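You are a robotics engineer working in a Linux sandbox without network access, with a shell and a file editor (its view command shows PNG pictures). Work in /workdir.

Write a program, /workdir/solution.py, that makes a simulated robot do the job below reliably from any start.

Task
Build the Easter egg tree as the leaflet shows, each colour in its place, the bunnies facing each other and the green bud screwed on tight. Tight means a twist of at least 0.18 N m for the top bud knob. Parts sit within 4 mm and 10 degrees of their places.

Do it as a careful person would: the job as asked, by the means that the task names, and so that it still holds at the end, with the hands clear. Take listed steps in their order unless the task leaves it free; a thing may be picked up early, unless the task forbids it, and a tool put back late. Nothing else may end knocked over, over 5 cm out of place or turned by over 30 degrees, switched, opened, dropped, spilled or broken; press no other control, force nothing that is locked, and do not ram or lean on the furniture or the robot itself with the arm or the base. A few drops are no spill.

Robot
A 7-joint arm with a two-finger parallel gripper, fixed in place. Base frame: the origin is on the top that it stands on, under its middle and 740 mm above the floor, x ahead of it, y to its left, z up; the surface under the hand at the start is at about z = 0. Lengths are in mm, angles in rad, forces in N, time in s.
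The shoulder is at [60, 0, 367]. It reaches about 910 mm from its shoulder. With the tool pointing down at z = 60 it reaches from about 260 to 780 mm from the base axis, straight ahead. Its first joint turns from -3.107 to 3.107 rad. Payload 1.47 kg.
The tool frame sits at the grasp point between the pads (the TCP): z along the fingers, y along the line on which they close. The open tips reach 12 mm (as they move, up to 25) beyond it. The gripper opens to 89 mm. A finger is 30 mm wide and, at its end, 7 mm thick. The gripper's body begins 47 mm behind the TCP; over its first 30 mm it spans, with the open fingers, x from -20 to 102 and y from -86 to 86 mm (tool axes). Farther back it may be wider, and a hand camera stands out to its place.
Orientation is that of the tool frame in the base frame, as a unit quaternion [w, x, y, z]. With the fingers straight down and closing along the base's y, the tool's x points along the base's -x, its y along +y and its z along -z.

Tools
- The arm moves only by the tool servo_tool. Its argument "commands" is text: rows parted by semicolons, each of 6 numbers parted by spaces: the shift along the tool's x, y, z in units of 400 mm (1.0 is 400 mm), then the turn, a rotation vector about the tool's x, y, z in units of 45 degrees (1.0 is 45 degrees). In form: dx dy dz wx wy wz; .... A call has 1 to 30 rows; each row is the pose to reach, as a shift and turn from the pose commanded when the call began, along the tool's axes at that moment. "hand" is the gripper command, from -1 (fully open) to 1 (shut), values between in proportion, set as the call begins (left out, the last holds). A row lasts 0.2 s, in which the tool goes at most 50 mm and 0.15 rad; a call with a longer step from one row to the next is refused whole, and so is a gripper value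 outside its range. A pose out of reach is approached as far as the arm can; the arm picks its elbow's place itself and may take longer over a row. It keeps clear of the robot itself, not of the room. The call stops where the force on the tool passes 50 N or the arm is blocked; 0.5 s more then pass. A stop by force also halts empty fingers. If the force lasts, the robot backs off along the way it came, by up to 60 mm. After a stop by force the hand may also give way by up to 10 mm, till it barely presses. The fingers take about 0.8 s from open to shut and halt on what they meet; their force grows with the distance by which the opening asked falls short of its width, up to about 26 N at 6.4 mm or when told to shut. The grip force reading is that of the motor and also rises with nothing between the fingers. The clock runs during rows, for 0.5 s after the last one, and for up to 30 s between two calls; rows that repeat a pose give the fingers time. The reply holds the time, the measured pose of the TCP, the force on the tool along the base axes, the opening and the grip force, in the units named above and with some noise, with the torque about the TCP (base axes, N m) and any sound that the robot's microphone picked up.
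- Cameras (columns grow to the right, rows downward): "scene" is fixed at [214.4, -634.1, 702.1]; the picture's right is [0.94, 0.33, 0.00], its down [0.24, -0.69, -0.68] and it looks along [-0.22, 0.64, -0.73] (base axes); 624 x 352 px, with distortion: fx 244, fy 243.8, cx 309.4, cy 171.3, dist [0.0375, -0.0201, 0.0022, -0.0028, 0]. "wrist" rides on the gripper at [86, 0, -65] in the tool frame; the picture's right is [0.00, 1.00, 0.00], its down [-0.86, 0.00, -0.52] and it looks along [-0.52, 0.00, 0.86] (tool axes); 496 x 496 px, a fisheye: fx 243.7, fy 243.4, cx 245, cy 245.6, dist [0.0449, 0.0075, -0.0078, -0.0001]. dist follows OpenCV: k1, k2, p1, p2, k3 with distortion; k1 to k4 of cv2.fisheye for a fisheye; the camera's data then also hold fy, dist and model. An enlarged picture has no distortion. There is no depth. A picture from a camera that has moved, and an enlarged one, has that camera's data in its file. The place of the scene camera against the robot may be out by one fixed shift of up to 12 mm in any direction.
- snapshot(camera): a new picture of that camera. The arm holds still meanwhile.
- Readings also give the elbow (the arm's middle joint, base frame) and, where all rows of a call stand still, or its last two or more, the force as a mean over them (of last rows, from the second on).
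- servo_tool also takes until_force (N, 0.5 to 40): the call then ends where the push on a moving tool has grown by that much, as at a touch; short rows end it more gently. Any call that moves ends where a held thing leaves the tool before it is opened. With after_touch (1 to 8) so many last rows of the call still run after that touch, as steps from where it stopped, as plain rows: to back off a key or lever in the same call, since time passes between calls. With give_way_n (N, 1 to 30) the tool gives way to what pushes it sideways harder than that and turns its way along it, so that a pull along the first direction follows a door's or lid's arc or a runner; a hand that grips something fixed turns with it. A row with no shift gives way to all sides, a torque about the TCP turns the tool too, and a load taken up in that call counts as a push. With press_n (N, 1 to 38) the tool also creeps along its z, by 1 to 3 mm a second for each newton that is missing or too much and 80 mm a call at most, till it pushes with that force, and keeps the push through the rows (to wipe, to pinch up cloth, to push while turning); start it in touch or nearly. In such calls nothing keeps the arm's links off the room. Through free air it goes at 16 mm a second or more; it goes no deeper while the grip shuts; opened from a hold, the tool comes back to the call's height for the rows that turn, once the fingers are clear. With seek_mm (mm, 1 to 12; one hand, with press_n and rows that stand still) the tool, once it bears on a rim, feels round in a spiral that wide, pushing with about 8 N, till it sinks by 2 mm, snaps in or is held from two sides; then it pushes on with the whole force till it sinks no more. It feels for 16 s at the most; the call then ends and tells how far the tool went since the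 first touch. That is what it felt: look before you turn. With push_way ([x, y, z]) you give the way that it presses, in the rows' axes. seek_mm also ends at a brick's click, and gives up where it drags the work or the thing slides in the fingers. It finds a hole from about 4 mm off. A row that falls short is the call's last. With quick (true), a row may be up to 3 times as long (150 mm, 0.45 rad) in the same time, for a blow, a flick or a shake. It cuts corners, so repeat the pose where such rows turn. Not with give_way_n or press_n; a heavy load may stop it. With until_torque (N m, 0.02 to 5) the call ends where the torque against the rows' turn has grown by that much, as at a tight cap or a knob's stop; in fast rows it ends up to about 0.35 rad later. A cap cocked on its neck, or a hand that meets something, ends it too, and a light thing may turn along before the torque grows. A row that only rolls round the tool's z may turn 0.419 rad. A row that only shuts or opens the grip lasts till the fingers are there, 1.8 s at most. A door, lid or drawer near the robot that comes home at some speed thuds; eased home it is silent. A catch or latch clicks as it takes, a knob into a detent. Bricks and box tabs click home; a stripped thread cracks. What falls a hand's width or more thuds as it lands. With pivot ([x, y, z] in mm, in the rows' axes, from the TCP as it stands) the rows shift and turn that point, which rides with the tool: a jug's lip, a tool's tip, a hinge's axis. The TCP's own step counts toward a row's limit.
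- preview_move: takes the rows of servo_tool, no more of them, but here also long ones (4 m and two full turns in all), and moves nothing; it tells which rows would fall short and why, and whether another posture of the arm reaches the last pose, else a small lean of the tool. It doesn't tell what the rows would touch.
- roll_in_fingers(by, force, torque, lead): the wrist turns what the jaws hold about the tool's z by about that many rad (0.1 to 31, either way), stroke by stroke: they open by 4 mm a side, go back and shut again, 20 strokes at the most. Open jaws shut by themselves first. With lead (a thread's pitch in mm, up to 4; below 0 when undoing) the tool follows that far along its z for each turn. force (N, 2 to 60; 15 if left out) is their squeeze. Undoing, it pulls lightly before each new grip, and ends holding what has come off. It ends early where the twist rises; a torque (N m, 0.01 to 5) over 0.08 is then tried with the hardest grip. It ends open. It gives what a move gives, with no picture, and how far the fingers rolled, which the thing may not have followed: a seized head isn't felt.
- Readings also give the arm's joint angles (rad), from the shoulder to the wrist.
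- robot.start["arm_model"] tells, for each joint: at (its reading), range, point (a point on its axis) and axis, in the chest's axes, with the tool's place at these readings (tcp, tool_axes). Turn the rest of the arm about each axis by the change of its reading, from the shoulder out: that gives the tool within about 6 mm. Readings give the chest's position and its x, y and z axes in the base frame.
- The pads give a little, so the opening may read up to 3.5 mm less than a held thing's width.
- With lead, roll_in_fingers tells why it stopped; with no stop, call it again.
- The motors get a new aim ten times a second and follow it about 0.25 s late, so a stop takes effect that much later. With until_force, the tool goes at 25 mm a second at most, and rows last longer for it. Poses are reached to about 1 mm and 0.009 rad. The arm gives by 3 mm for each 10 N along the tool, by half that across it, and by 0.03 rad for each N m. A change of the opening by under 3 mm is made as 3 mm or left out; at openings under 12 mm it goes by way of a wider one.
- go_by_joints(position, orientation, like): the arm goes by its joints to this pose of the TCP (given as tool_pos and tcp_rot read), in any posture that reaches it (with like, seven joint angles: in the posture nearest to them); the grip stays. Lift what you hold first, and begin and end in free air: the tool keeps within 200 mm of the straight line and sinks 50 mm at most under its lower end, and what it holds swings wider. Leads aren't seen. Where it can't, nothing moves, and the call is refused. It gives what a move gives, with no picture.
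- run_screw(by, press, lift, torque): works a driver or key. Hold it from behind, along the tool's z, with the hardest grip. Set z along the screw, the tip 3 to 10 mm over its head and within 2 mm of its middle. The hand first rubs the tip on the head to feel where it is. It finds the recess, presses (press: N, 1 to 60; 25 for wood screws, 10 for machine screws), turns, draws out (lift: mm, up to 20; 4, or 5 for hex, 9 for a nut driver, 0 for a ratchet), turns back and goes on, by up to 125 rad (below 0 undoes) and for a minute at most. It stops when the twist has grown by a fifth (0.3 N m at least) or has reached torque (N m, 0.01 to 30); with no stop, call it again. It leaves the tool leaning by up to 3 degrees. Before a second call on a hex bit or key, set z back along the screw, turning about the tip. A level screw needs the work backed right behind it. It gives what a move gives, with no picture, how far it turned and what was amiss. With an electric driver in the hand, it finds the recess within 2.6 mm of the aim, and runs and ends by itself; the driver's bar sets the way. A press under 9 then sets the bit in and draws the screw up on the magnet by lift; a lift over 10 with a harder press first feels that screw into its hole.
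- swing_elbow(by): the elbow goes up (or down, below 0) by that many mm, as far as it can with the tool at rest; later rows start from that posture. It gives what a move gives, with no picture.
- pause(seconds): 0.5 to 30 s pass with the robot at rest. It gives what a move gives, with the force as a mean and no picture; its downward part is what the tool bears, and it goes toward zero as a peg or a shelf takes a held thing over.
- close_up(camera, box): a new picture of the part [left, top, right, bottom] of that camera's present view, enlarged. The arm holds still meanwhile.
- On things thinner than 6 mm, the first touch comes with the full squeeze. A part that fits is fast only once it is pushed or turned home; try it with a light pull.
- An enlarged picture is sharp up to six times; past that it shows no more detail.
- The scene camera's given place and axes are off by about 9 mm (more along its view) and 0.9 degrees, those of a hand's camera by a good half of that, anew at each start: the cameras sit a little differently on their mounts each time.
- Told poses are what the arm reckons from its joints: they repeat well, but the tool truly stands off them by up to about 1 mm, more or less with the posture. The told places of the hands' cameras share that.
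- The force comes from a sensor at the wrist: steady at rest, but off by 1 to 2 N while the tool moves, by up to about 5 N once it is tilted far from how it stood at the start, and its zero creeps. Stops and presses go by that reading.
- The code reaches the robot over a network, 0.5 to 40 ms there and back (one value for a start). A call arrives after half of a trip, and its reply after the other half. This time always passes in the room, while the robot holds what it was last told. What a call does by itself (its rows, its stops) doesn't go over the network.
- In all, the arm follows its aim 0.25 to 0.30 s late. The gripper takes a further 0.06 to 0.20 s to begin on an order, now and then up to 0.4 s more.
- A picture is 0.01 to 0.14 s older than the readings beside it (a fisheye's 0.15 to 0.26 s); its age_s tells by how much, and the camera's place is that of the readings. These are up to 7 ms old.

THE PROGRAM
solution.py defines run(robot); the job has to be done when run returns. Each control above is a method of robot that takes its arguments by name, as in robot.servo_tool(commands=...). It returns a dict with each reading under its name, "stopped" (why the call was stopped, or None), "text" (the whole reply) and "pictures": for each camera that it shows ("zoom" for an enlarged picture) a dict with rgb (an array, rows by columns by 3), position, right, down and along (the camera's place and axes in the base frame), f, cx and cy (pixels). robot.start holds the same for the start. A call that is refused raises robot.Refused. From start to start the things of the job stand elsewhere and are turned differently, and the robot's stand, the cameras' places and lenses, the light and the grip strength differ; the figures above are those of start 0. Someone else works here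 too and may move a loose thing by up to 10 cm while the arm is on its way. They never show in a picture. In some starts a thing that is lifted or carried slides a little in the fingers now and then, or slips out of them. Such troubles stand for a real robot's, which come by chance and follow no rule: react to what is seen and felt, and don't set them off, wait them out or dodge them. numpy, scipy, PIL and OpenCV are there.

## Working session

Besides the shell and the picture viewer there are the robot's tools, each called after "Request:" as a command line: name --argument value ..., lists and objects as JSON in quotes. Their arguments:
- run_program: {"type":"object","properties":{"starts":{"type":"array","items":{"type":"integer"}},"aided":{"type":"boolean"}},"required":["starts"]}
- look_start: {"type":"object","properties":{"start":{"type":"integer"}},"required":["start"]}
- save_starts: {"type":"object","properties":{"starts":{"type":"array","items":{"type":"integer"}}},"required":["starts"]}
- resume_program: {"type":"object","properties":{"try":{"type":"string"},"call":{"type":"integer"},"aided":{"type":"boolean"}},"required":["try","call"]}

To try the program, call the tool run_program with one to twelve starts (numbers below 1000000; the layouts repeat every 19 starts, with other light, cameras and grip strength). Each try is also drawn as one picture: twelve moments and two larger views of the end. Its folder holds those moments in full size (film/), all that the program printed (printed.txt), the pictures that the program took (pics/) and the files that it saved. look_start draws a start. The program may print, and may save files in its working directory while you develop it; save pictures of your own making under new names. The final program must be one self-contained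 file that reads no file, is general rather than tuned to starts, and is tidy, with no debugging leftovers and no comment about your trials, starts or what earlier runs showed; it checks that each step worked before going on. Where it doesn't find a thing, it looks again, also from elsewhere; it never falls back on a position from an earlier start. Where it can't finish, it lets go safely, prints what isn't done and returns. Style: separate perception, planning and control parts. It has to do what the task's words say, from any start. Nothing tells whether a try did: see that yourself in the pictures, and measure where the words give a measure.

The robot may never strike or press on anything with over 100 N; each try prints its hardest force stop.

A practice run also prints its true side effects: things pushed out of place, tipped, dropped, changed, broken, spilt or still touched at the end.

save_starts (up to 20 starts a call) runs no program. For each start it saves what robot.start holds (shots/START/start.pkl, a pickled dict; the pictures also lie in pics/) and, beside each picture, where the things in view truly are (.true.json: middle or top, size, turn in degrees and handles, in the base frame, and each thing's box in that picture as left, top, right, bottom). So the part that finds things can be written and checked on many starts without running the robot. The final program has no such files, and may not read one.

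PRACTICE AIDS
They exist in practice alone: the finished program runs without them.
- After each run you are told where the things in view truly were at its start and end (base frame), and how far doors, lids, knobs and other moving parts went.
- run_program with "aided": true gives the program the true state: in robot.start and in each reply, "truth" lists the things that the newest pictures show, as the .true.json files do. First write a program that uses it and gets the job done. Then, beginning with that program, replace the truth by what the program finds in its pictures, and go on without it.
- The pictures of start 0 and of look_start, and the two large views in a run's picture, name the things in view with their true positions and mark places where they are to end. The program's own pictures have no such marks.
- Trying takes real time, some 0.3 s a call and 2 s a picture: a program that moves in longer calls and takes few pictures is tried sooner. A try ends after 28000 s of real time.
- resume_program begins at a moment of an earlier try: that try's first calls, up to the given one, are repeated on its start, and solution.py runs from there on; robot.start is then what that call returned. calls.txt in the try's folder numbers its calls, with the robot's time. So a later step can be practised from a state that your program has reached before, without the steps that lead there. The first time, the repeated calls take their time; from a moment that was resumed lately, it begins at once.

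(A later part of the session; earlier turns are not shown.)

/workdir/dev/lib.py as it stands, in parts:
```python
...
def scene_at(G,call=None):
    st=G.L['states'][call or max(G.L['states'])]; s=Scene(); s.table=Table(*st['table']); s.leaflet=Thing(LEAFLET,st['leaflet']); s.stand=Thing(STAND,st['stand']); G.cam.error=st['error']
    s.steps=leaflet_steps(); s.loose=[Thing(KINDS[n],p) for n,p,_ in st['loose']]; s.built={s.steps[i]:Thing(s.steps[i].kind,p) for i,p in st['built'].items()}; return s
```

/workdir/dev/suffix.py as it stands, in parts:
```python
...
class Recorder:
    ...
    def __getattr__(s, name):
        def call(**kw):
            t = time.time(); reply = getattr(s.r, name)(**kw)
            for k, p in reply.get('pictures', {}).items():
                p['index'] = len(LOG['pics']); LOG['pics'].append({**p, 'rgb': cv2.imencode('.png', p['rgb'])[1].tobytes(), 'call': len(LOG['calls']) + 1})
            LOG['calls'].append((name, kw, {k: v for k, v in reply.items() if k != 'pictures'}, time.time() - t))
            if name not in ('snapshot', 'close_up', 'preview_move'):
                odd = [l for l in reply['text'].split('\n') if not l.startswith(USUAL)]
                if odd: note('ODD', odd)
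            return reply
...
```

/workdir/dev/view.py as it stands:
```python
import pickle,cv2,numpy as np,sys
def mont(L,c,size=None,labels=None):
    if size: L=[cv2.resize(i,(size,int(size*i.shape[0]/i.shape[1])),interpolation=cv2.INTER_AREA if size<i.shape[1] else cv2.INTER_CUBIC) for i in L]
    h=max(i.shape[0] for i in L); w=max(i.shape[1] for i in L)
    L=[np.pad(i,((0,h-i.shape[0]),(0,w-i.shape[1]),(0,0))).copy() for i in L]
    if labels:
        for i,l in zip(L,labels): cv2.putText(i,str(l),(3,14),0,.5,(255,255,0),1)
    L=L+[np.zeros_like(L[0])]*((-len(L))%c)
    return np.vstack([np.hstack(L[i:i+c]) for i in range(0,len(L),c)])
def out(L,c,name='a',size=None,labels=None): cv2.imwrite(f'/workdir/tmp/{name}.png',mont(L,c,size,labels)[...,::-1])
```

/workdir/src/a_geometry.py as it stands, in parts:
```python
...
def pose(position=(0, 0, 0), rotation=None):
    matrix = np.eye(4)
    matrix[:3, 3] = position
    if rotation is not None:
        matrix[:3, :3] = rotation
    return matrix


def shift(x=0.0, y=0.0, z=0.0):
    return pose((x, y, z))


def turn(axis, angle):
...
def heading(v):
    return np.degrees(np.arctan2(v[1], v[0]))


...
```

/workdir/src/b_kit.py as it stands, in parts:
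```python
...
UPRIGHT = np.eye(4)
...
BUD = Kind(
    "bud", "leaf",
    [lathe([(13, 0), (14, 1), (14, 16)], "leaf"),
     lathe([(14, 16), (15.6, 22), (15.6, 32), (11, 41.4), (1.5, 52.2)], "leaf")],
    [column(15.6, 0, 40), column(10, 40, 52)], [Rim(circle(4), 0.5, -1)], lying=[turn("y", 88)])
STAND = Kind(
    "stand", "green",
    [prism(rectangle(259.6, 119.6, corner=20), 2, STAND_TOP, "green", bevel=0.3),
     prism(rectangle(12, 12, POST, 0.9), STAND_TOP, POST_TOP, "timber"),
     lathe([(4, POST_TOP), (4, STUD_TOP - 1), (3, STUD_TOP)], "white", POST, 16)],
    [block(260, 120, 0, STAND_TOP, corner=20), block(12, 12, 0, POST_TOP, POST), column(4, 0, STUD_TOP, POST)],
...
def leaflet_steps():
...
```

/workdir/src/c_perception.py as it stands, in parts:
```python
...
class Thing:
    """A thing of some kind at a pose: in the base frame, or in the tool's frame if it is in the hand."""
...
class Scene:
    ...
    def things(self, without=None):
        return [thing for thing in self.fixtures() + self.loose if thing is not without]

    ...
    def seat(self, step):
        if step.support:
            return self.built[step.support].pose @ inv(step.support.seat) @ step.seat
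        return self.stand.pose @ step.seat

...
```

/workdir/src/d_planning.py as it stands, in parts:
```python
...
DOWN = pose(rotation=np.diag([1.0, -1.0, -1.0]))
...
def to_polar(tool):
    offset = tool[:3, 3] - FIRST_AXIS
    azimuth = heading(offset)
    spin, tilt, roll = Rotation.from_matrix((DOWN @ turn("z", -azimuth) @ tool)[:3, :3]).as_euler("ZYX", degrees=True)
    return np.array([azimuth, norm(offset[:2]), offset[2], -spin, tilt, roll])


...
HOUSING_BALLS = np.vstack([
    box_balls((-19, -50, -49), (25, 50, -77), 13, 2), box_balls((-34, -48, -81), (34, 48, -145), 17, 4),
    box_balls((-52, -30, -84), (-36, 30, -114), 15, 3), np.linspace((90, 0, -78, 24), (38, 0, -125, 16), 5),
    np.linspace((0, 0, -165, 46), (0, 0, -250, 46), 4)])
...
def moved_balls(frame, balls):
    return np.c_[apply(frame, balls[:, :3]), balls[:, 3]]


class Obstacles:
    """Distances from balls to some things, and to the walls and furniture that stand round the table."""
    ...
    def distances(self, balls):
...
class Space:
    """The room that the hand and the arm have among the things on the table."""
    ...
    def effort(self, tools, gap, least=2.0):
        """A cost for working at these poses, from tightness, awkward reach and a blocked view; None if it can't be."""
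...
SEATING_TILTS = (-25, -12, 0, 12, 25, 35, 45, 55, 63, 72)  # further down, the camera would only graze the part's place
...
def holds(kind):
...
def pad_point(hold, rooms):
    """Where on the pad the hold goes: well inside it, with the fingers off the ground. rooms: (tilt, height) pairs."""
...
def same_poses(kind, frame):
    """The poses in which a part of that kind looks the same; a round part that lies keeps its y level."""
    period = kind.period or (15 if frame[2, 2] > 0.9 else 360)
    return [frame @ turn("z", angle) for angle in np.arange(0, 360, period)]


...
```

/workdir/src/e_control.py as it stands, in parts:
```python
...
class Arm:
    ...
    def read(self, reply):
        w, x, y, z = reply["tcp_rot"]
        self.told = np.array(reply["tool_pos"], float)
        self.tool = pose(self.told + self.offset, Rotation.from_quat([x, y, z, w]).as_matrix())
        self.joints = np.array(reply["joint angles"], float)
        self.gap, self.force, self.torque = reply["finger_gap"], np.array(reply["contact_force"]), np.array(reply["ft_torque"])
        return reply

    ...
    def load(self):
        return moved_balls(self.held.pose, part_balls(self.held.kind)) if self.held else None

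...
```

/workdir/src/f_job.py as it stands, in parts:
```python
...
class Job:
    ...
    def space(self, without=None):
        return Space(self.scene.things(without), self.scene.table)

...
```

```bash
cd /workdir; grep -v ' confirm \|presence' runs/047_start9/notes.txt | grep 'plan\|TROUBLE\|CUT\|PUT\|LOOKED' | cut -c1-170 | head -24;  grep -v ' confirm \|presence' runs/047_start10/notes.txt | grep 'plan\|TROUBLE\|CUT\|PUT\|LOOKED' | cut -c1-170 | head -14; dev/n 047_start5; dev/n 047_start11
```

```text
[100] LOOKED mount [-3.8 -0.7 -5.9  0.4 -0.  -0.4] found 19 of 19 ['bud']
[104] plan tulip  c5.4 hold (0, 0, 23.7) [ 15 471  38   0 -12] [ 50 331  51   8 -12] 
[139] plan tulip  c7.3 hold (0, 0, 23.7) [ 24 437  38 -54 -25] [ 48 247  53  54 -25] 
[176] plan white bunny  c4.2 hold (3, 0, 36) [-12 237  49  84   0] [ 50 372  63   7   0] 
[215] plan brown bunny  c9.6 hold (3, 0, 36) [ -4 303  49 -53 -12] [ 44 203  63  13 -12] 
[246] plan none of 0
[250] plan short sleeve  c0.1 hold (0, 0, 15) [ 93 408  29 -18 -12] [ 95 403  30  10 -12] 
[272] PUT DOWN short sleeve
[272] plan none of 0
[276] plan short sleeve  c0.1 hold (0, 0, 15) [ 95 403  30  10 -12] [ 95 403  30  10 -12] 
[298] PUT DOWN short sleeve
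[298] plan none of 0
[302] plan short sleeve  c0.1 hold (0, 0, 15) [ 95 403  30  10 -12] [ 95 403  30  10 -12] 
[321] PUT DOWN short sleeve
[321] plan none of 0
[325] plan short sleeve  c0.1 hold (0, 0, 15) [ 95 403  30  10 -12] [ 95 403  30  10 -12] 
[347] PUT DOWN short sleeve
[347] plan none of 0
[351] plan short sleeve  c0.1 hold (0, 0, 15) [ 95 403  30  10 -12] [ 95 403  30  10 -12] 
[373] PUT DOWN short sleeve
[373] TROUBLE in build there is no way to bring the short sleeve to its place
[446] LOOKED mount [-3.8 -0.7 -5.9  0.4 -0.  -0.4] found 15 of 15 ['bud']
[446] plan none of 0
[450] plan short sleeve  c0.2 hold (0, 0, 15) [ 95 402  29  10 -12] [ 95 403  30  25 -12] 
[103] LOOKED mount [ 8.  -4.9  5.8 -0.   0.6 -0.1] found 19 of 19 ['bud']
[107] plan tulip  c9.8 hold (0, 0, 23.7) [-36 462  38  51 -25] [-21 160  52  81 -25] 
[145] plan tulip  c6.1 hold (0, 0, 23.7) [-49 536  38 -26 -12] [-46 212  52 -29 -12] 
[185] plan none of 2
[189] plan white bunny  c0.1 hold (3, 0, 36) [-42 419  48 -29   0] [-25 462  49 -58   0] 
[208] PUT DOWN white bunny
[214] plan none of 2
[218] plan white bunny  c0.1 hold (3, 0, 36) [-25 462  49 -58   0] [-25 462  49 -58   0] 
[240] PUT DOWN white bunny
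[246] plan none of 2
[250] plan white bunny  c0.1 hold (3, 0, 36) [-25 462  49 -58   0] [-25 462  49 -58   0] 
[272] PUT DOWN white bunny
[278] plan none of 2
[282] plan white bunny  c0.1 hold (3, 0, 36) [-25 462  49 -58   0] [-25 462  49 -58   0] 
== 047_start5
[100] LOOKED mount [ 1.7 -0.6  4.7 -0.3  0.2  0.5] found 19 of 19 ['bud']
[257] plan short sleeve  c12.7 hold (0, 0, 15) [ 90 447  27  90  63] [ 23 269  49 122  63] !
[260] CUT 19 of 20 [ 0.7 -0.3 -0.   2.7 -1.7 -0.   1.7] !
[262] CUT 6 of 9 [ 3.  -1.  -2.2  2.1 -2.7 -0.4  1. ] !
[263] ODD ['out of reach, approached as far as the arm can: row 2 (row 2: joint 1, 5 at its end (1 is at the shoulder); short by 15.0 mm and 0.105 rad)']
[263] TROUBLE in take a move fell short
[324] LOOKED mount [ 1.7 -0.6  4.7 -0.3  0.2  0.5] found 15 of 15 ['bud']
[368] PUT DOWN short sleeve
[372] plan short sleeve  c12.6 hold (0, 0, 15) [ 89 403  27 106  63] [ 22 270  49 122  63] !
[384] SLID short sleeve 1.0 mm 3.1 deg s0.46
[389] SLID short sleeve 0.5 mm 1.6 deg s0.44
[392] SLID short sleeve 0.4 mm 3.0 deg s0.45
[427] SLID long branch 2.2 mm 0.2 deg s0.71
[497] SLID pink egg 3.5 mm 1.2 deg s0.85
[502] SLID pink egg 2.7 mm 1.6 deg s0.78
[608] SLID long sleeve 0.1 mm 0.1 deg s0.58
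[613] SLID long sleeve 0.0 mm 0.0 deg s0.60
[616] SLID long sleeve 0.0 mm 0.0 deg s0.59
[624] feel 7 True [300.2 112.8 107.9] [-1.   1.7  0.2] !
[657] SLID medium branch 2.1 mm 2.3 deg s0.88
[726] SLID yellow egg 2.8 mm 2.9 deg s0.88
[843] PUT DOWN bud
[893] roll_in_fingers None [300.5 110.1 217.2] 16.93 .
[894] roll_in_fingers None [300.8 110.2 214.7] 15.708 .
[895] roll_in_fingers the twist at the wrist rose to the torque asked for [300.6 110.5 213.4] 5.376 .
[896] roll_in_fingers None [301.2 110.6 213.7] 1.501 .
[909] twist 0.314 grip 27.3
[989] branch short branch [-0.8  0.   0.6  0.3  1.6 -1.5] s0.59 !
== 047_start11
[100] LOOKED mount [-1.3  6.2  5.8 -0.  -0.  -0.6] found 19 of 19 ['bud']
[255] plan short sleeve  c12.4 hold (0, 0, 15) [ 53 612  27 -83  63] [ 21 275  49 100  63] !
[414] feel 7 True [315.6  45.   86.5] [ 0.1 -3.3  2. ] !
[565] feel 7 False [353.1 108.5 132.7] [-0.7 -1.2  5.4] !
[741] PUT DOWN bud
[776] roll_in_fingers None [312.9 108.4 217.3] 17.104 .
[777] roll_in_fingers None [313.  108.3 214.3] 15.708 .
[778] roll_in_fingers the twist at the wrist rose to the torque asked for [312.8 108.2 213.6] 4.939 .
[779] roll_in_fingers the twist at the wrist rose to the torque asked for [312.7 108.4 213.5] 0.157 .
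[792] twist 0.279 grip 28.1
[831] feel 7 True [312.  164.4 211.6] [-0.8 -0.1  0.7] !
[877] feel 7 True [314.   49.6 213.6] [-0.6 -1.6  1.2] !
```

View /workdir/runs/047_start10/film.png

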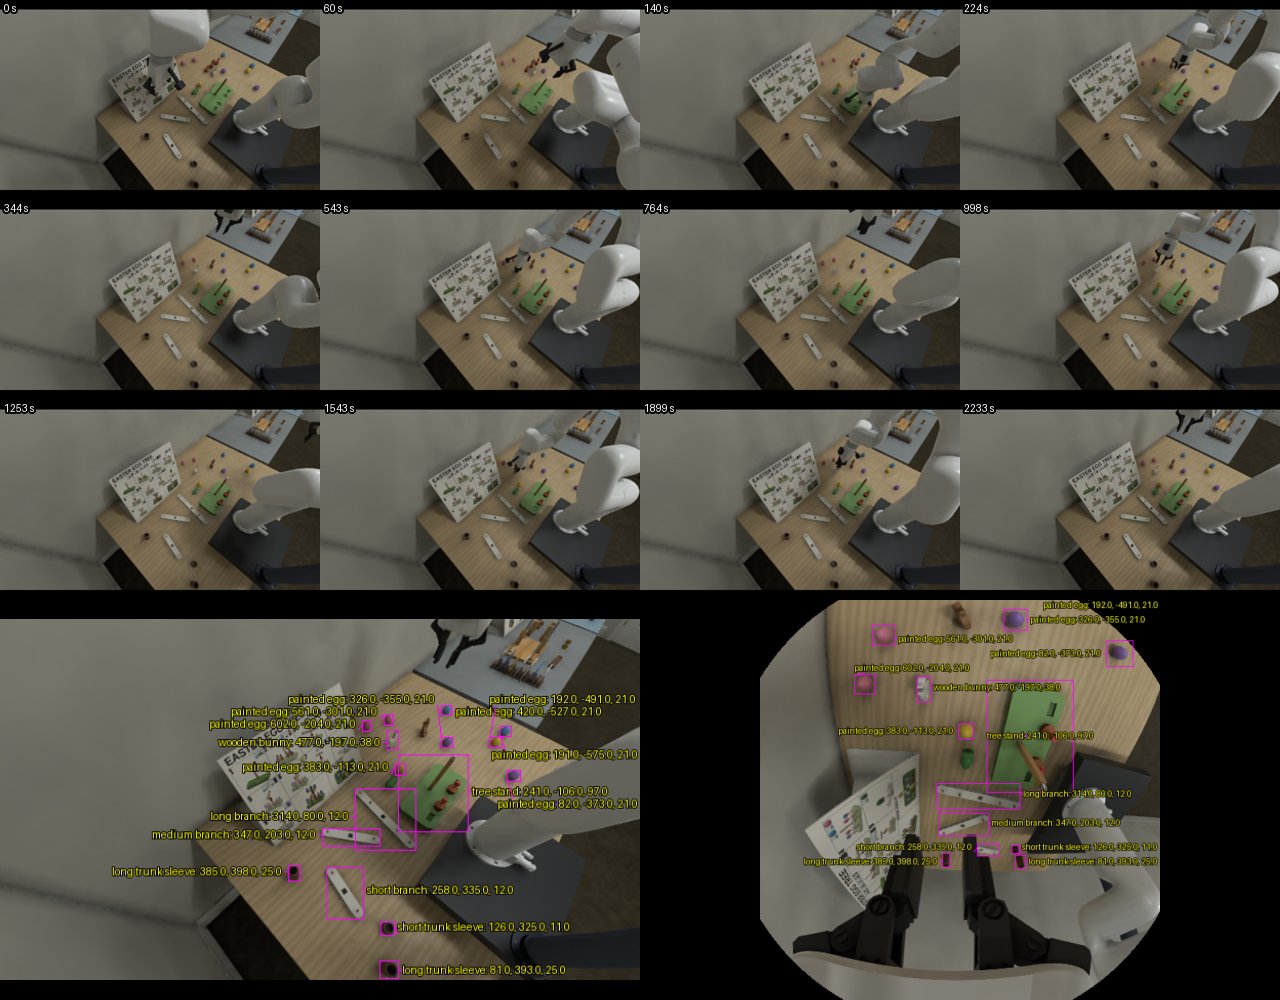

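```bash
cd /workdir; ls shots | tr '\n' ' '; ls shots/9 shots/9/pics; python3 - <<'E'
import json,glob
for s in range(19):
    d={}
    for f in glob.glob(f'/workdir/shots/{s}/**/*.true.json',recursive=True):
        j=json.load(open(f)); 
        for t in (j if isinstance(j,list) else j.get('things',j)):
            if 'stand' in t['name'] or 'leaf' in t['name']: d[t['name']]={k:v for k,v in t.items() if k not in('box','name','size')}
    print(s,d)
E
sed -n 1,189p src/b_kit.py
```

```text
0 1 10 11 12 13 14 15 16 17 18 2 3 4 5 6 7 8 9 shots/9:
pics
start.pkl

shots/9/pics:
000_scene.json
000_scene.png
000_scene.true.json
000_wrist.json
000_wrist.png
000_wrist.true.json
0 {'tree stand': {'centre': [327.0, 129.0, 97.0], 'yaw': -94.0, 'tilt': 0, 'foot_top_z': [0.0, 194.0]}}
1 {'tree stand': {'centre': [277.0, -117.0, 97.0], 'yaw': -141.0, 'tilt': 0, 'foot_top_z': [0.0, 194.0]}}
2 {'tree stand': {'centre': [295.0, 84.0, 97.0], 'yaw': -6.0, 'tilt': 0, 'foot_top_z': [0.0, 194.0]}}
3 {'tree stand': {'centre': [249.0, 32.0, 97.0], 'yaw': -78.0, 'tilt': 0, 'foot_top_z': [0.0, 194.0]}}
4 {'tree stand': {'centre': [214.0, -162.0, 97.0], 'yaw': -135.0, 'tilt': 0, 'foot_top_z': [0.0, 194.0]}}
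5 {'tree stand': {'centre': [281.0, 113.0, 97.0], 'yaw': -96.0, 'tilt': 0, 'foot_top_z': [0.0, 194.0]}}
6 {'tree stand': {'centre': [288.0, 30.0, 97.0], 'yaw': -102.0, 'tilt': 0, 'foot_top_z': [0.0, 194.0]}}
7 {'tree stand': {'centre': [343.0, 124.0, 97.0], 'yaw': -87.0, 'tilt': 0, 'foot_top_z': [0.0, 194.0]}}
8 {'tree stand': {'centre': [257.0, 323.0, 97.0], 'yaw': -90.0, 'tilt': 0, 'foot_top_z': [0.0, 194.0]}}
9 {'tree stand': {'centre': [278.0, 195.0, 97.0], 'yaw': -123.0, 'tilt': 0, 'foot_top_z': [0.0, 194.0]}}
10 {'tree stand': {'centre': [241.0, -106.0, 97.0], 'yaw': -89.0, 'tilt': 0, 'foot_top_z': [0.0, 194.0]}}
11 {'tree stand': {'centre': [292.0, 107.0, 97.0], 'yaw': -89.0, 'tilt': 0, 'foot_top_z': [0.0, 194.0]}}
12 {'tree stand': {'centre': [249.0, 41.0, 97.0], 'yaw': 87.0, 'tilt': 0, 'foot_top_z': [0.0, 194.0]}}
13 {'tree stand': {'centre': [264.0, -55.0, 97.0], 'yaw': -95.0, 'tilt': 0, 'foot_top_z': [0.0, 194.0]}}
14 {'tree stand': {'centre': [222.0, 204.0, 97.0], 'yaw': -112.0, 'tilt': 0, 'foot_top_z': [0.0, 194.0]}}
15 {'tree stand': {'centre': [468.0, 38.0, 97.0], 'yaw': 12.0, 'tilt': 0, 'foot_top_z': [0.0, 194.0]}}
16 {'tree stand': {'centre': [250.0, -102.0, 97.0], 'yaw': -108.0, 'tilt': 0, 'foot_top_z': [0.0, 194.0]}}
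17 {'tree stand': {'centre': [229.0, 123.0, 97.0], 'yaw': -90.0, 'tilt': 0, 'foot_top_z': [0.0, 194.0]}}
18 {'tree stand': {'centre': [258.0, 5.0, 97.0], 'yaw': -79.0, 'tilt': 0, 'foot_top_z': [0.0, 194.0]}}


# ======================================================================================
# The kit, the leaflet's plan and the shape of the robot
# ======================================================================================

UPRIGHT = np.eye(4)
SIDEWAYS = turn("x", 90)  # draws a polygon in x and z out along y

STAND_TOP, POST_TOP, STUD_TOP = 22.0, 180.0, 194.0
POST = (0.0, 20.0)
SLOT_X, RECESS_X, FRONT_ROW_Y = 90.0, 43.0, -34.0
SOCKET_DEPTH = 8.0
BRANCH_THICKNESS, PEG_TOP = 12.0, 23.0
ROCKING = 2.5  # how far a branch tips to either side on the post till the bud clamps it
THREAD_LEAD, THREAD_LENGTH = 1.25, 8.0
PLACE_TOLERANCE, ANGLE_TOLERANCE, TIGHT_TORQUE = 4.0, 10.0, 0.18


@dataclass(eq=False)
class Block:
    """An upright box with rounded corners, in its own frame: what the planner keeps clear of."""

    frame: np.ndarray
    half: np.ndarray
    corner: float = 0.0


def block(length, width, low, high, centre=(0, 0), corner=0.0):
    return Block(shift(*centre, (low + high) / 2), np.array([length, width, high - low]) / 2, corner)


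def column(radius, low, high, centre=(0, 0)):
    return block(2 * radius, 2 * radius, low, high, centre, radius)


@dataclass(eq=False)
class Kind:
    """A kind of thing. Its frame has the origin under its middle, and z up as it stands."""

    name: str
    colour: str
    solids: list
    blocks: list = field(default_factory=list)
    rims: list = field(default_factory=list)
    period: int = 0  # the turn about z after which it is the same again; 0 if it is round
    lying: list = field(default_factory=list)  # the turns that lay it down in its other ways of resting

    def __post_init__(self):
        self.points = np.vstack([solid.points for solid in self.solids])
        self.centre = (self.points.max(0) + self.points.min(0)) / 2
        self.radius = norm(self.points - self.centre, axis=1).max()

    def resting(self, attitude):
        """The pose in which it rests in that attitude on z = 0, with its middle over the origin."""
        x, y, _ = apply(attitude, self.centre)
        return shift(-x, -y, -apply(attitude, self.points)[:, 2].min()) @ attitude


def egg_kind(colour):
    t = np.linspace(np.arccos(1 - 3.65 / 22.63), np.pi - 0.08, 18)
    z = -np.cos(t)
    profile = np.c_[16.1 * np.sin(t) * (1 - 0.14 * z - 0.02 * z * z), (z + 1) * 22.63 - 3.65]
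    return Kind(colour + " egg", colour, [lathe(profile, colour)],
                [column(16.2, 0, 31), column(11, 31, 41.5)], lying=[turn("y", 98)])


def sleeve_kind(name, height):
    wall = lathe([(12.5, 0), (14, 1.5), (14, height - 1.5), (12.5, height)], "brown")
    bore = [Rim(circle(9), height - 1.5), Rim(circle(9), 1.5, -1)]
    return Kind(name, "brown", [wall], [column(14, 0, height)], bore, lying=[turn("y", 90)])


def branch_kind(name, length, pegs):
    places = [(side * x, 0) for x in pegs for side in (-1, 1)]
    peg = [(3, BRANCH_THICKNESS), (3, PEG_TOP - 1.2), (2, PEG_TOP)]
    solids = [prism(rectangle(length, 28, corner=12), 0, BRANCH_THICKNESS, "white", bevel=0.6)]
    solids += [lathe(peg, "timber", place, 12) for place in places]
    blocks = [block(length, 28, 0, BRANCH_THICKNESS, corner=12)] + [column(3, 0, PEG_TOP, place) for place in places]
    return Kind(name, "white", solids, blocks, [Rim(rectangle(12.6, 12.6), BRANCH_THICKNESS)], period=180)


def bunny_kind(colour):
    pieces = [(rectangle(30, 14, (0, 7)), 7), (ellipse(-1.7, 25.7, 19.1, 16.4), 7), (ellipse(12.4, 42.5, 12.5, 9.4), 7),
              (ellipse(-20.25, 19.9, 5.4, 5.4), 4.75), (ellipse(3.25, 60.5, 3.8, 13.1, 20), 4.75),
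              (ellipse(11.1, 62.7, 3.3, 12.6, -1), 4.75)]
    solids = [prism(polygon, -half, half, colour, 1.1, SIDEWAYS, 0.25) for polygon, half in pieces]
    blocks = [block(30, 14, 0, 14), block(51, 14, 12, 52), block(20, 10, 52, 76, (4.5, 0))]
    lying = [turn("x", 90), turn("x", -90), turn("y", 76.8), turn("y", -60.3), turn("y", -114.8)]
    return Kind(colour + " bunny", colour, solids, blocks, period=360, lying=lying)


EGGS = {colour: egg_kind(colour) for colour in ("blue", "pink", "yellow", "purple")}
SHORT_SLEEVE, LONG_SLEEVE = sleeve_kind("short sleeve", 22), sleeve_kind("long sleeve", 50)
LONG_BRANCH = branch_kind("long branch", 250, (60, 108))
MEDIUM_BRANCH = branch_kind("medium branch", 176, (70,))
SHORT_BRANCH = branch_kind("short branch", 144, (56,))
BRANCHES = (LONG_BRANCH, MEDIUM_BRANCH, SHORT_BRANCH)
WHITE_BUNNY, BROWN_BUNNY = bunny_kind("white"), bunny_kind("brown")
TULIP = Kind(
    "tulip", "clay",
    [lathe([(11.9, 0), (12.73, 0.86), (13.66, 21.3)], "clay"), lathe([(16.1, 21.3), (16.1, 26)], "clay"),
     lathe([(2, 26), (2, 43)], None, n=8),
     lathe([(2.5, 43), (8.1, 47), (9.1, 53), (6.6, 61)], "red", n=12, tolerance=1)],
    [column(14, 0, 22), column(16, 22, 27), column(9, 27, 61)], lying=[turn("y", 81.5), turn("y", 103)])
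BUD = Kind(
    "bud", "leaf",
    [lathe([(13, 0), (14, 1), (14, 16)], "leaf"),
     lathe([(14, 16), (15.6, 22), (15.6, 32), (11, 41.4), (1.5, 52.2)], "leaf")],
    [column(15.6, 0, 40), column(10, 40, 52)], [Rim(circle(4), 0.5, -1)], lying=[turn("y", 88)])
STAND = Kind(
    "stand", "green",
    [prism(rectangle(259.6, 119.6, corner=20), 2, STAND_TOP, "green", bevel=0.3),
     prism(rectangle(12, 12, POST, 0.9), STAND_TOP, POST_TOP, "timber"),
     lathe([(4, POST_TOP), (4, STUD_TOP - 1), (3, STUD_TOP)], "white", POST, 16)],
    [block(260, 120, 0, STAND_TOP, corner=20), block(12, 12, 0, POST_TOP, POST), column(4, 0, STUD_TOP, POST)],
    [Rim(polygon, STAND_TOP) for side in (-1, 1) for polygon in
     (rectangle(32, 16.1, (side * SLOT_X, FRONT_ROW_Y)), circle(14.05, (side * RECESS_X, FRONT_ROW_Y)))],
    period=360)


LEAFLET_FACE = shift(0, -103, 0) @ turn("x", -26.4)
LEAFLET = Kind(
    "leaflet", "white",
    [prism(rectangle(420, 2), 0, 297, "white", frame=LEAFLET_FACE), prism(rectangle(420, 190, (0, -8)), 0, 2, "white")],
    [Block(LEAFLET_FACE @ shift(0, 50, 148), np.array([215, 55, 154])), block(430, 120, 0, 272, (0, 80))], period=360)

FIRST_AXIS, POLE = np.array([60.0, 0.0, 0.0]), (-110.0, 170.0)
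ROBOT_BASE = Kind(
    "robot base", "dark",
    [prism(rectangle(277, 348, (0.5, 44)), 72, 100), lathe([(114, 0), (114, 72)], None, n=24),
     lathe([(66, 100), (52, 420)], None, FIRST_AXIS[:2], 16), lathe([(45, 100), (30, 420)], None, POLE, 12)],
    [block(275, 346, 72, 100, (0.5, 44)), column(112, 0, 72), column(64, 100, 112, FIRST_AXIS[:2]),
     column(48, 100, 420, FIRST_AXIS[:2]), column(40, 100, 900, POLE)])

CAMERA_MOUNT = pose((86.3, 0, -64.5), np.array([[0, 1, 0], [-0.8559, 0, -0.5172], [-0.5172, 0, 0.8559]]).T)
WIDEST_GAP = 88.8


def fingertip(gap):
    """How far the fingertips reach beyond the tool's origin."""
    return np.sqrt(55**2 - (gap / 2 - 9) ** 2) - 29.7


def fingers_kind(gap):
    """The fingers as the camera sees them; the links and the housing, without colour, only hide things."""
    tip, solids = fingertip(gap), []
    for side in (-1, 1):
        inner, frame = gap / 2, turn("x", -90) if side > 0 else turn("z", 180) @ turn("x", -90)
        solids += [prism(rectangle(29.2, 37.3, (0, 19.6 - tip), 2.6), inner, inner + 2, "dark", frame=frame),
                   prism(rectangle(32.2, 40, (0, 20 - tip), 3.7), inner + 2, inner + 6.95, "dark", frame=frame),
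                   prism(rectangle(34, 26, (0, 33 - tip)), inner + 2, inner + 14, frame=frame),
                   prism(rectangle(44, 50, (0, 60 - tip)), inner - 2, inner + 50, frame=frame)]
    solids.append(prism(rectangle(56, 130, (4, 0)), -70, -44))
    return Kind("fingers", "dark", solids)


@dataclass(eq=False)
class Step:
    """One part of the leaflet: its place in the stand's frame, how far it slides in, and the step that it rests on."""

    kind: Kind
    seat: np.ndarray
    depth: float
    support: "Step" = None

    @property
    def on_post(self):
        return np.allclose(self.seat[:2, 3], POST)


def leaflet_steps():
    steps = [Step(TULIP, shift(side * RECESS_X, FRONT_ROW_Y, STAND_TOP - SOCKET_DEPTH), SOCKET_DEPTH) for side in (-1, 1)]
    steps += [Step(kind, shift(side * SLOT_X, FRONT_ROW_Y, STAND_TOP - SOCKET_DEPTH) @ turn("z", 90 + 90 * side), SOCKET_DEPTH)
              for kind, side in ((WHITE_BUNNY, -1), (BROWN_BUNNY, 1))]
    height = STAND_TOP
    tiers = [(SHORT_SLEEVE, LONG_BRANCH, 0, {"pink": 60, "blue": 108}),
             (LONG_SLEEVE, MEDIUM_BRANCH, 90, {"yellow": 70}), (LONG_SLEEVE, SHORT_BRANCH, 0, {"purple": 56})]
    for sleeve, kind, angle, eggs in tiers:
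        steps.append(Step(sleeve, shift(*POST, height), STUD_TOP - height))
        height += np.ptp(sleeve.points[:, 2])
        branch = Step(kind, shift(*POST, height) @ turn("z", angle), STUD_TOP - height)
        steps.append(branch)
        height += BRANCH_THICKNESS
        if kind is SHORT_BRANCH:
            steps.append(Step(BUD, shift(*POST, height), STUD_TOP - height))
        steps += [Step(EGGS[colour], branch.seat @ shift(side * x, 0, BRANCH_THICKNESS), PEG_TOP - BRANCH_THICKNESS, branch)
                  for colour, x in eggs.items() for side in (-1, 1)]
    return steps
```

```bash
cd /workdir; cat > tmp/e7.py <<'E'
exec(open('/workdir/dev/lib.py').read())
import json
def stand_of(s):
    for f in glob.glob(f'/workdir/shots/{s}/pics/*.true.json'):
        j=json.load(open(f))
        for t in (j if isinstance(j,list) else j.get('things',j)):
            if 'stand' in t['name']: return shift(*t['centre'][:2])@turn('z',t['yaw'])
def seat_options(space,step,seat,tilts=None):
    kind=step.kind; res=[]
    for hold,tilt in itertools.product(holds(kind),tilts or ((0,) if kind is BUD else SEATING_TILTS)):
      for flip in ((0,180) if kind.period else (0,)):
        head_on=shift(*hold.point)@turn('z',hold.turn+flip)@DOWN
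        if abs(tilt)<hold.least_slant: continue
        aim=head_on@turn('y',tilt); pad=pad_point(hold,[(tilt,aim[2,3]-hold.floor)])
        if pad is None: continue
        grasp=aim@shift(-pad[0],0,-pad[1])
        if Obstacles([Thing(kind,UPRIGHT)]).distances(moved_balls(grasp,HOUSING_BALLS)).min()<3: continue
        rise=step.depth+30; heights=np.linspace(0,rise,int(rise/20)+2)
        for goal in same_poses(kind,seat):
            e=space.effort([shift(0,0,h)@goal@grasp for h in heights],hold.width+hold.overhang+8)
            if e is not None: res.append((e+hold.cost+(tilt/35)**2,goal@grasp))
    return sorted(res,key=lambda r:r[0])
if __name__=='__main__':
  for s in range(19):
    st=stand_of(s); things=[Thing(STAND,st)]; line=[]
    for step in leaflet_steps():
        r=seat_options(Space(things,None),step,st@step.seat); things.append(Thing(step.kind,st@step.seat))
        line.append(f"{step.kind.name[0]}{step.kind.name.split()[-1][:2]}:{len(r)}"+(f"/{r[0][0]:.0f}" if r else ''))
    print(s,' '.join(line),flush=True)
E
time python3 tmp/e7.py
```

```text
0 ttu:87/6 ttu:72/8 wbu:26/0 bbu:26/3 ssl:12/11 lbr:14/3 peg:64/2 peg:71/4 beg:71/1 beg:70/2 lsl:67/4 mbr:81/1 yeg:128/1 yeg:136/1 lsl:358/0 sbr:114/1 bbu:22/0 peg:124/1 peg:125/1
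1 ttu:85/7 ttu:24/8 wbu:26/1 bbu:4/14 ssl:12/11 lbr:14/3 peg:62/4 peg:61/5 beg:70/1 beg:65/1 lsl:61/4 mbr:69/1 yeg:111/3 yeg:133/1 lsl:342/0 sbr:116/1 bbu:22/0 peg:122/1 peg:121/1
2 ttu:56/8 ttu:92/5 wbu:5/8 bbu:9/0 ssl:14/11 lbr:8/3 peg:44/5 peg:63/2 beg:13/4 beg:58/1 lsl:72/4 mbr:86/1 yeg:129/1 yeg:136/1 lsl:367/0 sbr:98/1 bbu:23/0 peg:103/1 peg:117/1
3 ttu:7/10 ttu:41/7 wbu:0 bbu:22/1 ssl:12/12 lbr:14/3 peg:56/3 peg:63/2 beg:61/1 beg:65/1 lsl:48/4 mbr:13/1 yeg:52/5 yeg:136/1 lsl:304/0 sbr:116/1 bbu:22/0 peg:120/1 peg:122/1
4 ttu:61/7 ttu:22/8 wbu:26/2 bbu:24/2 ssl:12/11 lbr:14/4 peg:64/5 peg:67/4 beg:69/1 beg:67/1 lsl:47/4 mbr:14/1 yeg:76/5 yeg:135/1 lsl:345/0 sbr:116/1 bbu:22/1 peg:122/1 peg:123/1
5 ttu:56/6 ttu:50/9 wbu:26/0 bbu:22/4 ssl:12/11 lbr:14/3 peg:64/3 peg:62/5 beg:61/1 beg:69/2 lsl:71/4 mbr:74/1 yeg:111/2 yeg:135/1 lsl:362/0 sbr:113/1 bbu:23/0 peg:124/1 peg:115/1
6 ttu:65/6 ttu:48/8 wbu:26/1 bbu:22/3 ssl:12/11 lbr:14/3 peg:71/2 peg:63/4 beg:69/1 beg:64/2 lsl:60/4 mbr:63/1 yeg:85/4 yeg:134/1 lsl:343/0 sbr:116/1 bbu:22/0 peg:126/1 peg:117/1
7 ttu:91/6 ttu:77/8 wbu:26/0 bbu:26/3 ssl:12/11 lbr:14/3 peg:65/2 peg:70/3 beg:70/1 beg:69/2 lsl:70/4 mbr:80/1 yeg:128/1 yeg:138/1 lsl:358/0 sbr:114/1 bbu:22/0 peg:124/1 peg:124/1
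8 ttu:92/5 ttu:65/6 wbu:24/0 bbu:26/3 ssl:13/11 lbr:12/3 peg:67/2 peg:73/4 beg:54/1 beg:70/3 lsl:78/4 mbr:87/1 yeg:142/2 yeg:138/1 lsl:367/0 sbr:114/1 bbu:22/0 peg:123/1 peg:122/1
9 ttu:86/5 ttu:31/7 wbu:8/0 bbu:3/10 ssl:15/11 lbr:10/7 peg:67/2 peg:64/5 beg:60/1 beg:40/5 lsl:72/4 mbr:87/1 yeg:133/1 yeg:147/1 lsl:344/0 sbr:106/1 bbu:22/0 peg:122/1 peg:106/0
10 ttu:15/10 ttu:39/6 wbu:0 bbu:26/1 ssl:12/12 lbr:14/3 peg:57/4 peg:64/3 beg:64/2 beg:60/1 lsl:56/4 mbr:68/1 yeg:86/3 yeg:134/1 lsl:334/0 sbr:116/1 bbu:22/0 peg:117/1 peg:121/1
11 ttu:63/7 ttu:58/8 wbu:26/1 bbu:26/4 ssl:12/11 lbr:14/3 peg:63/4 peg:63/5 beg:65/1 beg:64/2 lsl:62/4 mbr:70/1 yeg:114/2 yeg:137/1 lsl:350/0 sbr:115/1 bbu:22/0 peg:121/1 peg:120/1
12 ttu:93/6 ttu:85/6 wbu:26/2 bbu:26/1 ssl:0 lbr:13/4 peg:32/4 peg:46/2 beg:42/1 beg:62/1 lsl:49/4 mbr:22/1 yeg:134/1 yeg:18/5 lsl:254/0 sbr:114/1 bbu:22/1 peg:106/1 peg:116/1
13 ttu:42/8 ttu:43/8 wbu:22/2 bbu:24/1 ssl:12/11 lbr:14/3 peg:60/3 peg:63/3 beg:66/2 beg:70/1 lsl:47/4 mbr:15/1 yeg:82/4 yeg:128/1 lsl:330/0 sbr:116/1 bbu:22/0 peg:120/1 peg:120/1
14 ttu:59/5 ttu:0 wbu:8/0 bbu:0 ssl:15/12 lbr:9/3 peg:64/2 peg:49/5 beg:67/1 beg:20/4 lsl:60/4 mbr:86/1 yeg:122/1 yeg:136/1 lsl:334/0 sbr:96/1 bbu:22/0 peg:117/1 peg:101/1
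15 ttu:103/5 ttu:79/4 wbu:21/4 bbu:8/0 ssl:14/11 lbr:4/3 peg:73/3 peg:73/2 beg:57/4 beg:51/1 lsl:79/4 mbr:85/1 yeg:146/1 yeg:142/1 lsl:357/0 sbr:56/1 bbu:22/1 peg:124/0 peg:117/1
16 ttu:48/8 ttu:22/7 wbu:22/2 bbu:20/1 ssl:12/11 lbr:14/4 peg:60/3 peg:62/2 beg:68/2 beg:71/1 lsl:49/4 mbr:15/1 yeg:78/4 yeg:133/1 lsl:337/0 sbr:116/1 bbu:22/0 peg:122/1 peg:121/1
17 ttu:3/8 ttu:7/10 wbu:6/6 bbu:0 ssl:12/11 lbr:14/3 peg:60/2 peg:58/4 beg:58/1 beg:58/2 lsl:60/4 mbr:68/1 yeg:74/3 yeg:135/1 lsl:329/0 sbr:112/1 bbu:22/0 peg:124/1 peg:108/1
18 ttu:20/8 ttu:45/7 wbu:5/11 bbu:26/1 ssl:12/12 lbr:14/3 peg:59/3 peg:56/4 beg:64/1 beg:70/1 lsl:47/4 mbr:14/1 yeg:64/5 yeg:135/1 lsl:317/0 sbr:116/1 bbu:22/0 peg:117/1 peg:120/1
real	3m17.154s
user	3m16.205s
sys	0m0.084s
```

```bash
cd /workdir; cat > tmp/e8.py <<'E'
exec(open('/workdir/tmp/e7.py').read().replace("__name__=='__main__'","0"))
G=Log('047_start9'); s=scene_at(G,272); step=s.steps[4]
print(s.leaflet.pose[:3,3],heading(s.leaflet.pose[:2,0]))
for name,things,table in [('all',s.things(None),s.table),('no loose',[t for t in s.things(None) if t not in s.loose],s.table),('no leaflet',[t for t in s.things(None) if t is not s.leaflet],s.table),('neither',[t for t in s.things(None) if t is not s.leaflet and t not in s.loose],s.table)]:
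    r=seat_options(Space(things,table),step,s.seat(step)); print(name,len(r),[(round(c),to_polar(t).round().astype(int)[3:5]) for c,t in r])
G=Log('047_start10')
for i in range(178,190):
    c=G.calls[i]
    if c[0]=='preview_move': print(i,c[2]['text'][:400])
E
python3 tmp/e8.py; grep 'plan' runs/037_start3/notes.txt | head -6;  sed -n '/^class Scene/,$p' src/c_perception.py
```

```text
[566.93 467.49   1.04] -92.76175977621793
all 13 [(11, array([111,  63])), (11, array([126,  63])), (12, array([96, 63])), (12, array([96, 72])), (12, array([111,  72])), (12, array([140,  63])), (12, array([125,  72])), (13, array([66, 63])), (13, array([81, 72])), (13, array([66, 72])), (13, array([81, 63])), (13, array([140,  72])), (16, array([51, 63]))]
no loose 13 [(11, array([111,  63])), (11, array([126,  63])), (12, array([96, 63])), (12, array([96, 72])), (12, array([111,  72])), (12, array([140,  63])), (12, array([125,  72])), (13, array([66, 63])), (13, array([81, 72])), (13, array([66, 72])), (13, array([81, 63])), (13, array([140,  72])), (16, array([51, 63]))]
no leaflet 15 [(11, array([111,  63])), (11, array([126,  63])), (12, array([96, 63])), (12, array([96, 72])), (12, array([111,  72])), (12, array([140,  63])), (12, array([125,  72])), (13, array([66, 63])), (13, array([81, 72])), (13, array([66, 72])), (13, array([81, 63])), (13, array([140,  72])), (13, array([155,  63])), (14, array([155,  72])), (16, array([51, 63]))]
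neither 15 [(11, array([111,  63])), (11, array([126,  63])), (12, array([96, 63])), (12, array([96, 72])), (12, array([111,  72])), (12, array([140,  63])), (12, array([125,  72])), (13, array([66, 63])), (13, array([81, 72])), (13, array([66, 72])), (13, array([81, 63])), (13, array([140,  72])), (13, array([155,  63])), (14, array([155,  72])), (16, array([51, 63]))]
179 every row is in reach
181 every row is in reach
182 would fall short: row 5, 6 (row 5: joint 2, 4 at its end (1 is at the shoulder); short by 9.0 mm and 0.087 rad; no clear posture reaches the last pose from here; it does with the tool turned by [0.0, 0.262, -0.052] rad about the base axes)
183 every row is in reach
184 would fall short: row 3, 4 (row 3: joint 2, 4 at its end (1 is at the shoulder); short by 17.0 mm and 0.017 rad; no clear posture reaches the last pose from here; it does with the tool turned by [-0.192, 0.175, -0.035] rad about the base axes)
185 every row is in reach
187 every row is in reach
188 every row is in reach
[99] plan tulip  c8.0 hold (0, 0, 23.7) [-54 336  39   9 -40] [ 25 165  52  47 -40] 
[134] plan tulip  c7.1 hold (0, 0, 23.7) [ -3 472  38 -42 -25] [ -8 172  53 -40 -25] 
[172] plan white bunny  c6.4 hold (4.7, 0, 66) [-14 352  80  -2 -12] [ 38 178  95 -25 -12] 
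[205] plan brown bunny  c6.2 hold (3, 0, 36) [-40 463  49 138 -12] [-20 187  63 -58 -12] 
[297] plan short sleeve  c8.3 hold (0, 0, 15) [ 41 355  30   4 -35] [  9 220  52 -12 -35] 
[338] plan long branch  c8.4 hold (40, 0, 7.5) [  11  375   29 -108  -25] [  0 218  75 -77 -25] 
class Scene:
    """Where everything is believed to be: the loose parts, and for each step that is done its part."""

    def __init__(self):
        self.base = Thing(ROBOT_BASE, UPRIGHT)
        self.table = self.leaflet = self.stand = None
        self.loose, self.built = [], {}

    def fixtures(self):
        return [thing for thing in (self.leaflet, self.stand, *self.built.values()) if thing]

    def things(self, without=None):
        return [thing for thing in self.fixtures() + self.loose if thing is not without]

    def occluders(self):
        return [self.base, *self.things()]

    def seat(self, step):
        if step.support:
            return self.built[step.support].pose @ inv(step.support.seat) @ step.seat
        return self.stand.pose @ step.seat

    def floor(self, place):
        """The height of what a loose part at that place rests on."""
        x, y, _ = apply(inv(self.stand.pose), (*place, 0))
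        return STAND_TOP if abs(x) < 125 and abs(y) < 55 else 0.0

    def move_stand(self, frame):
        """Gives the stand a new pose and takes the built parts along."""
        for thing in self.built.values():
            thing.pose = frame @ inv(self.stand.pose) @ thing.pose
        self.stand = Thing(STAND, frame)

    def find_fixtures(self, views):
        """Finds the table, the leaflet and the stand in views of the whole workplace; returns whether it did."""
        camera, wide = views[0].camera, [view for view in views if view.wide]
        self.table = self.table if camera.calibrated else find_table([Evidence(view, [self.base]) for view in wide])
        evidence = [Evidence(view, [self.base], self.table) for view in wide]
        self.leaflet = find_large(evidence, LEAFLET) or self.leaflet
        if camera.calibrated and self.track_stand(views, 4) > 0.65:
            return True
        stand = find_large(evidence, STAND)
        if not (self.table and stand and self.leaflet):
            return False
        options, first_error = [], camera.error
        for angle in (0, 180):
            guess, camera.error = Guess(Thing(STAND, stand.pose @ turn("z", angle)), [8, 8, 1, 0.1, 0.1, 3]), first_error
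            fit([guess], views, [self.base], (12, 8, 5, 3, 2), None if camera.calibrated else MOUNT_SPREAD)
            options.append((guess.support(), guess.thing.pose, camera.error))
        support, frame, camera.error = max(options, key=lambda option: option[0])
        if support > 0.45:
            self.move_stand(frame)
        return support > 0.45

    def calibrate(self, stand_views, finger_views):
        """Finds the error of the camera's mount from how it sees the stand and the fingers."""
        guesses = [Guess(view.hand[0], [0.3, 0.1, 0.3, 0.2, 0.2, 0.2], views=[view]) for view in finger_views]
        guesses.append(Guess(self.stand, [8, 8, 1, 0.1, 0.1, 3], views=stand_views))
        fit(guesses, stand_views + finger_views, self.occluders(), (8, 5, 3, 2, 1, 0.6), MOUNT_SPREAD)
        return min(guesses[-1].support([view]) for view in stand_views) > 0.5

    def find_loose(self, views, kinds):
        """Finds the parts of these kinds that lie about; returns the patches (centre, radius) that call for a closer look."""
        fit([Guess(self.leaflet, [15, 15, 0.5, 0.1, 0.1, 4])], [view for view in views if view.wide],
            [self.base, self.stand], (20, 10, 5, 3))
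        evidence = [Evidence(view, [self.base, *self.fixtures()], self.table) for view in views]

        def confirm(part):
            sharpest = [each.view for each in sorted(evidence, key=lambda each: -each.sharpness(part.centre))[:5]]
            support = self.locate(part, sharpest, 4).support()
            if 0.2 < support < 0.6:
                leaning = Guess(Thing(part.kind, part.pose), [5, 5, 8, 8, 8, 5])
                fit([leaning], sharpest, self.occluders(), (10, 6, 4, 2, 1.2, 0.7))
                if leaning.support() - 0.15 > support:
                    support, part.pose = leaning.support() - 0.15, levelled(leaning.thing)
            return support

        self.loose = []
        self.loose = find_parts(evidence, kinds, self.floor, confirm)
        patches = [(part.centre, part.kind.radius) for part in self.loose if not part.upright and part.kind is not BUD]
        for kind in dict.fromkeys(kinds):
            if kinds.count(kind) > [part.kind for part in self.loose].count(kind):
                patches += [(np.array([*centre, 15]), kind.radius) for centre, _ in blobs(evidence, kind.colour)[:2]]
        return patches

    def locate(self, part, views, reach):
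        """Fits a loose part that is at most about reach off."""
        lean, spin = (0.2, 5 if part.kind.period else 0.01) if part.upright else (3, 5)
        guess = Guess(part, [reach, reach, 1 if part.upright else 1.5, lean, lean, spin])
        fit([guess], views, self.occluders(), [r for r in (6, 4, 2) if r <= reach] + [1.2, 0.7])
        part.pose = levelled(part)
        return guess

    def track_stand(self, views, reach):
        """Fits the stand anew; returns its support."""
        guess = Guess(Thing(STAND, self.stand.pose), [reach, reach, 0.5, 0.08, 0.08, reach / 2], self.stand.pose @ shift(*POST, 80))
        fit([guess], views, [self.base, *self.things(self.stand)], [r for r in (5, 3) if r <= 1.5 * reach] + [1.5, 0.7])
        if guess.support() > 0.4:
            self.move_stand(guess.thing.pose)
        return guess.support()

    def track_branch(self, step, views):
        """Fits a built branch, which may have tipped to either side on the post; returns its support."""
        branch, options = self.built[step], []
        seat = self.seat(step)
        level = seat @ turn("z", heading((inv(seat) @ branch.pose)[:2, 0])) @ shift(0, 0, BRANCH_THICKNESS / 2)
        for angle in (0, -ROCKING, ROCKING):
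            self.place_branch(step, level @ turn("y", angle) @ shift(0, 0, -BRANCH_THICKNESS / 2))
            guess = Guess(branch, [0.6, 0.6, 0.7, 0.8, 0.8, 2], level)
            fit([guess], views, self.occluders(), (4, 2, 1.2, 0.7))
            options.append((guess.support(), branch.pose))
        support, frame = max(options, key=lambda option: option[0])
        self.place_branch(step, frame)
        return support

    def place_branch(self, step, frame):
        """Gives a built branch a new pose and takes its eggs along."""
        self.built[step].pose = frame
        for other, egg in self.built.items():
            if other.support is step:
                egg.pose = self.seat(other)

    def track_held(self, held, views, play):
        """Fits the part in the hand within play; it counts as having slid only if that fits clearly better."""
        tool, first = views[-1].tool, held.pose
        level = pose((0, 0, fingertip(views[-1].gap) - 12), tool[:3, :3].T) @ turn("z", heading(tool[:3, 1]) - 90)

        def attempt(spread, reaches, handicap, slide=UPRIGHT):
            held.pose = level @ slide @ inv(level) @ first
            guess = Guess(held, spread, level)
            fit([guess], views, self.occluders(), reaches)
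            return guess.support() - handicap, held.pose

        options = [attempt(play * np.array([1, 0.7, 1, 2, 2, 1.5]), (1.2, 0.7), 0),
                   attempt([1, 0.3, 4, 1, 5, 0.6], (6, 3, 1.5, 0.7), 0.1)]
        if max(support for support, _ in options) < 0.6:
            options += [attempt([1.5, 0.3, 3, 1, 6, 0.6], (4, 2, 1.2, 0.7), 0.13, shift(0, 0, -drop) @ turn("y", angle))
                        for drop in (0, 5, 10) for angle in (-25, -12, 0, 12, 25)]
            options += [attempt([3, 2, 3, 5, 5, 5], (6, 4, 2, 1.2, 0.7), 0.18, turn(axis, angle))
                        for axis in "xz" for angle in (-8, 8)]
        support, frame = max(options, key=lambda option: option[0])
        held.pose = frame if support > 0.4 else first
        return support

    def sits(self, step, views):
        """Whether the views show a built part at its place; None if they show too little of that place."""
        seat, others = self.seat(step), [self.base, *self.things(self.built[step])]
        part = Thing(step.kind, seat)
        shares = [share for view in views if (share := presence(view, part, others)) is not None]
        if not shares or np.median(shares) < 0.35:
            return False if shares else None
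        guess = Guess(part, [1.5, 1.5, 3, 2.5, 2.5, 2.5 if part.kind.period else 0.01])
        fit([guess], views, others, (6, 3, 1.5, 0.8))
        if guess.support() < 0.4:
            return None
        miss = part.centre - apply(seat, part.kind.centre)
        if step.support:
            play = norm(step.seat[:2, 3] - POST) * np.radians(ROCKING)
            miss[2] = max(0, abs((inv(self.stand.pose @ step.seat) @ part.pose)[2, 3]) - play)
        return bool(norm(miss) < PLACE_TOLERANCE and np.degrees(norm(to_vector(inv(seat) @ part.pose)[3:])) < ANGLE_TOLERANCE)

    def doubts(self, views):
        """The built steps that the views do not show as done. What is on the post is proved by the part on top."""
        for step in self.built:
            if step.kind in BRANCHES:
                self.track_branch(step, views)
        topmost = [step for step in self.built if step.on_post][-1:]
        return [step for step in self.built if (not step.on_post or step in topmost) and self.sits(step, views) is False]

    def intruded(self, view, place):
        """Whether the view shows colours near a place that no known thing accounts for."""
        evidence = Evidence(view, [], self.table)
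        for thing in self.occluders():
            evidence.cover(thing, 9)
        bare = evidence.shares[..., [COLOUR_INDEX[name] for name in ("wood", "timber", "dark")]].sum(-1).astype(np.float32)
        strange, _ = evidence.read(1 - bare, evidence.pixels(ground_grid((*place[:2], 10), 45, 2)))
        return cv2.erode((strange > 0.7).astype(np.uint8), np.ones((6, 6), np.uint8), borderValue=0).any()
```

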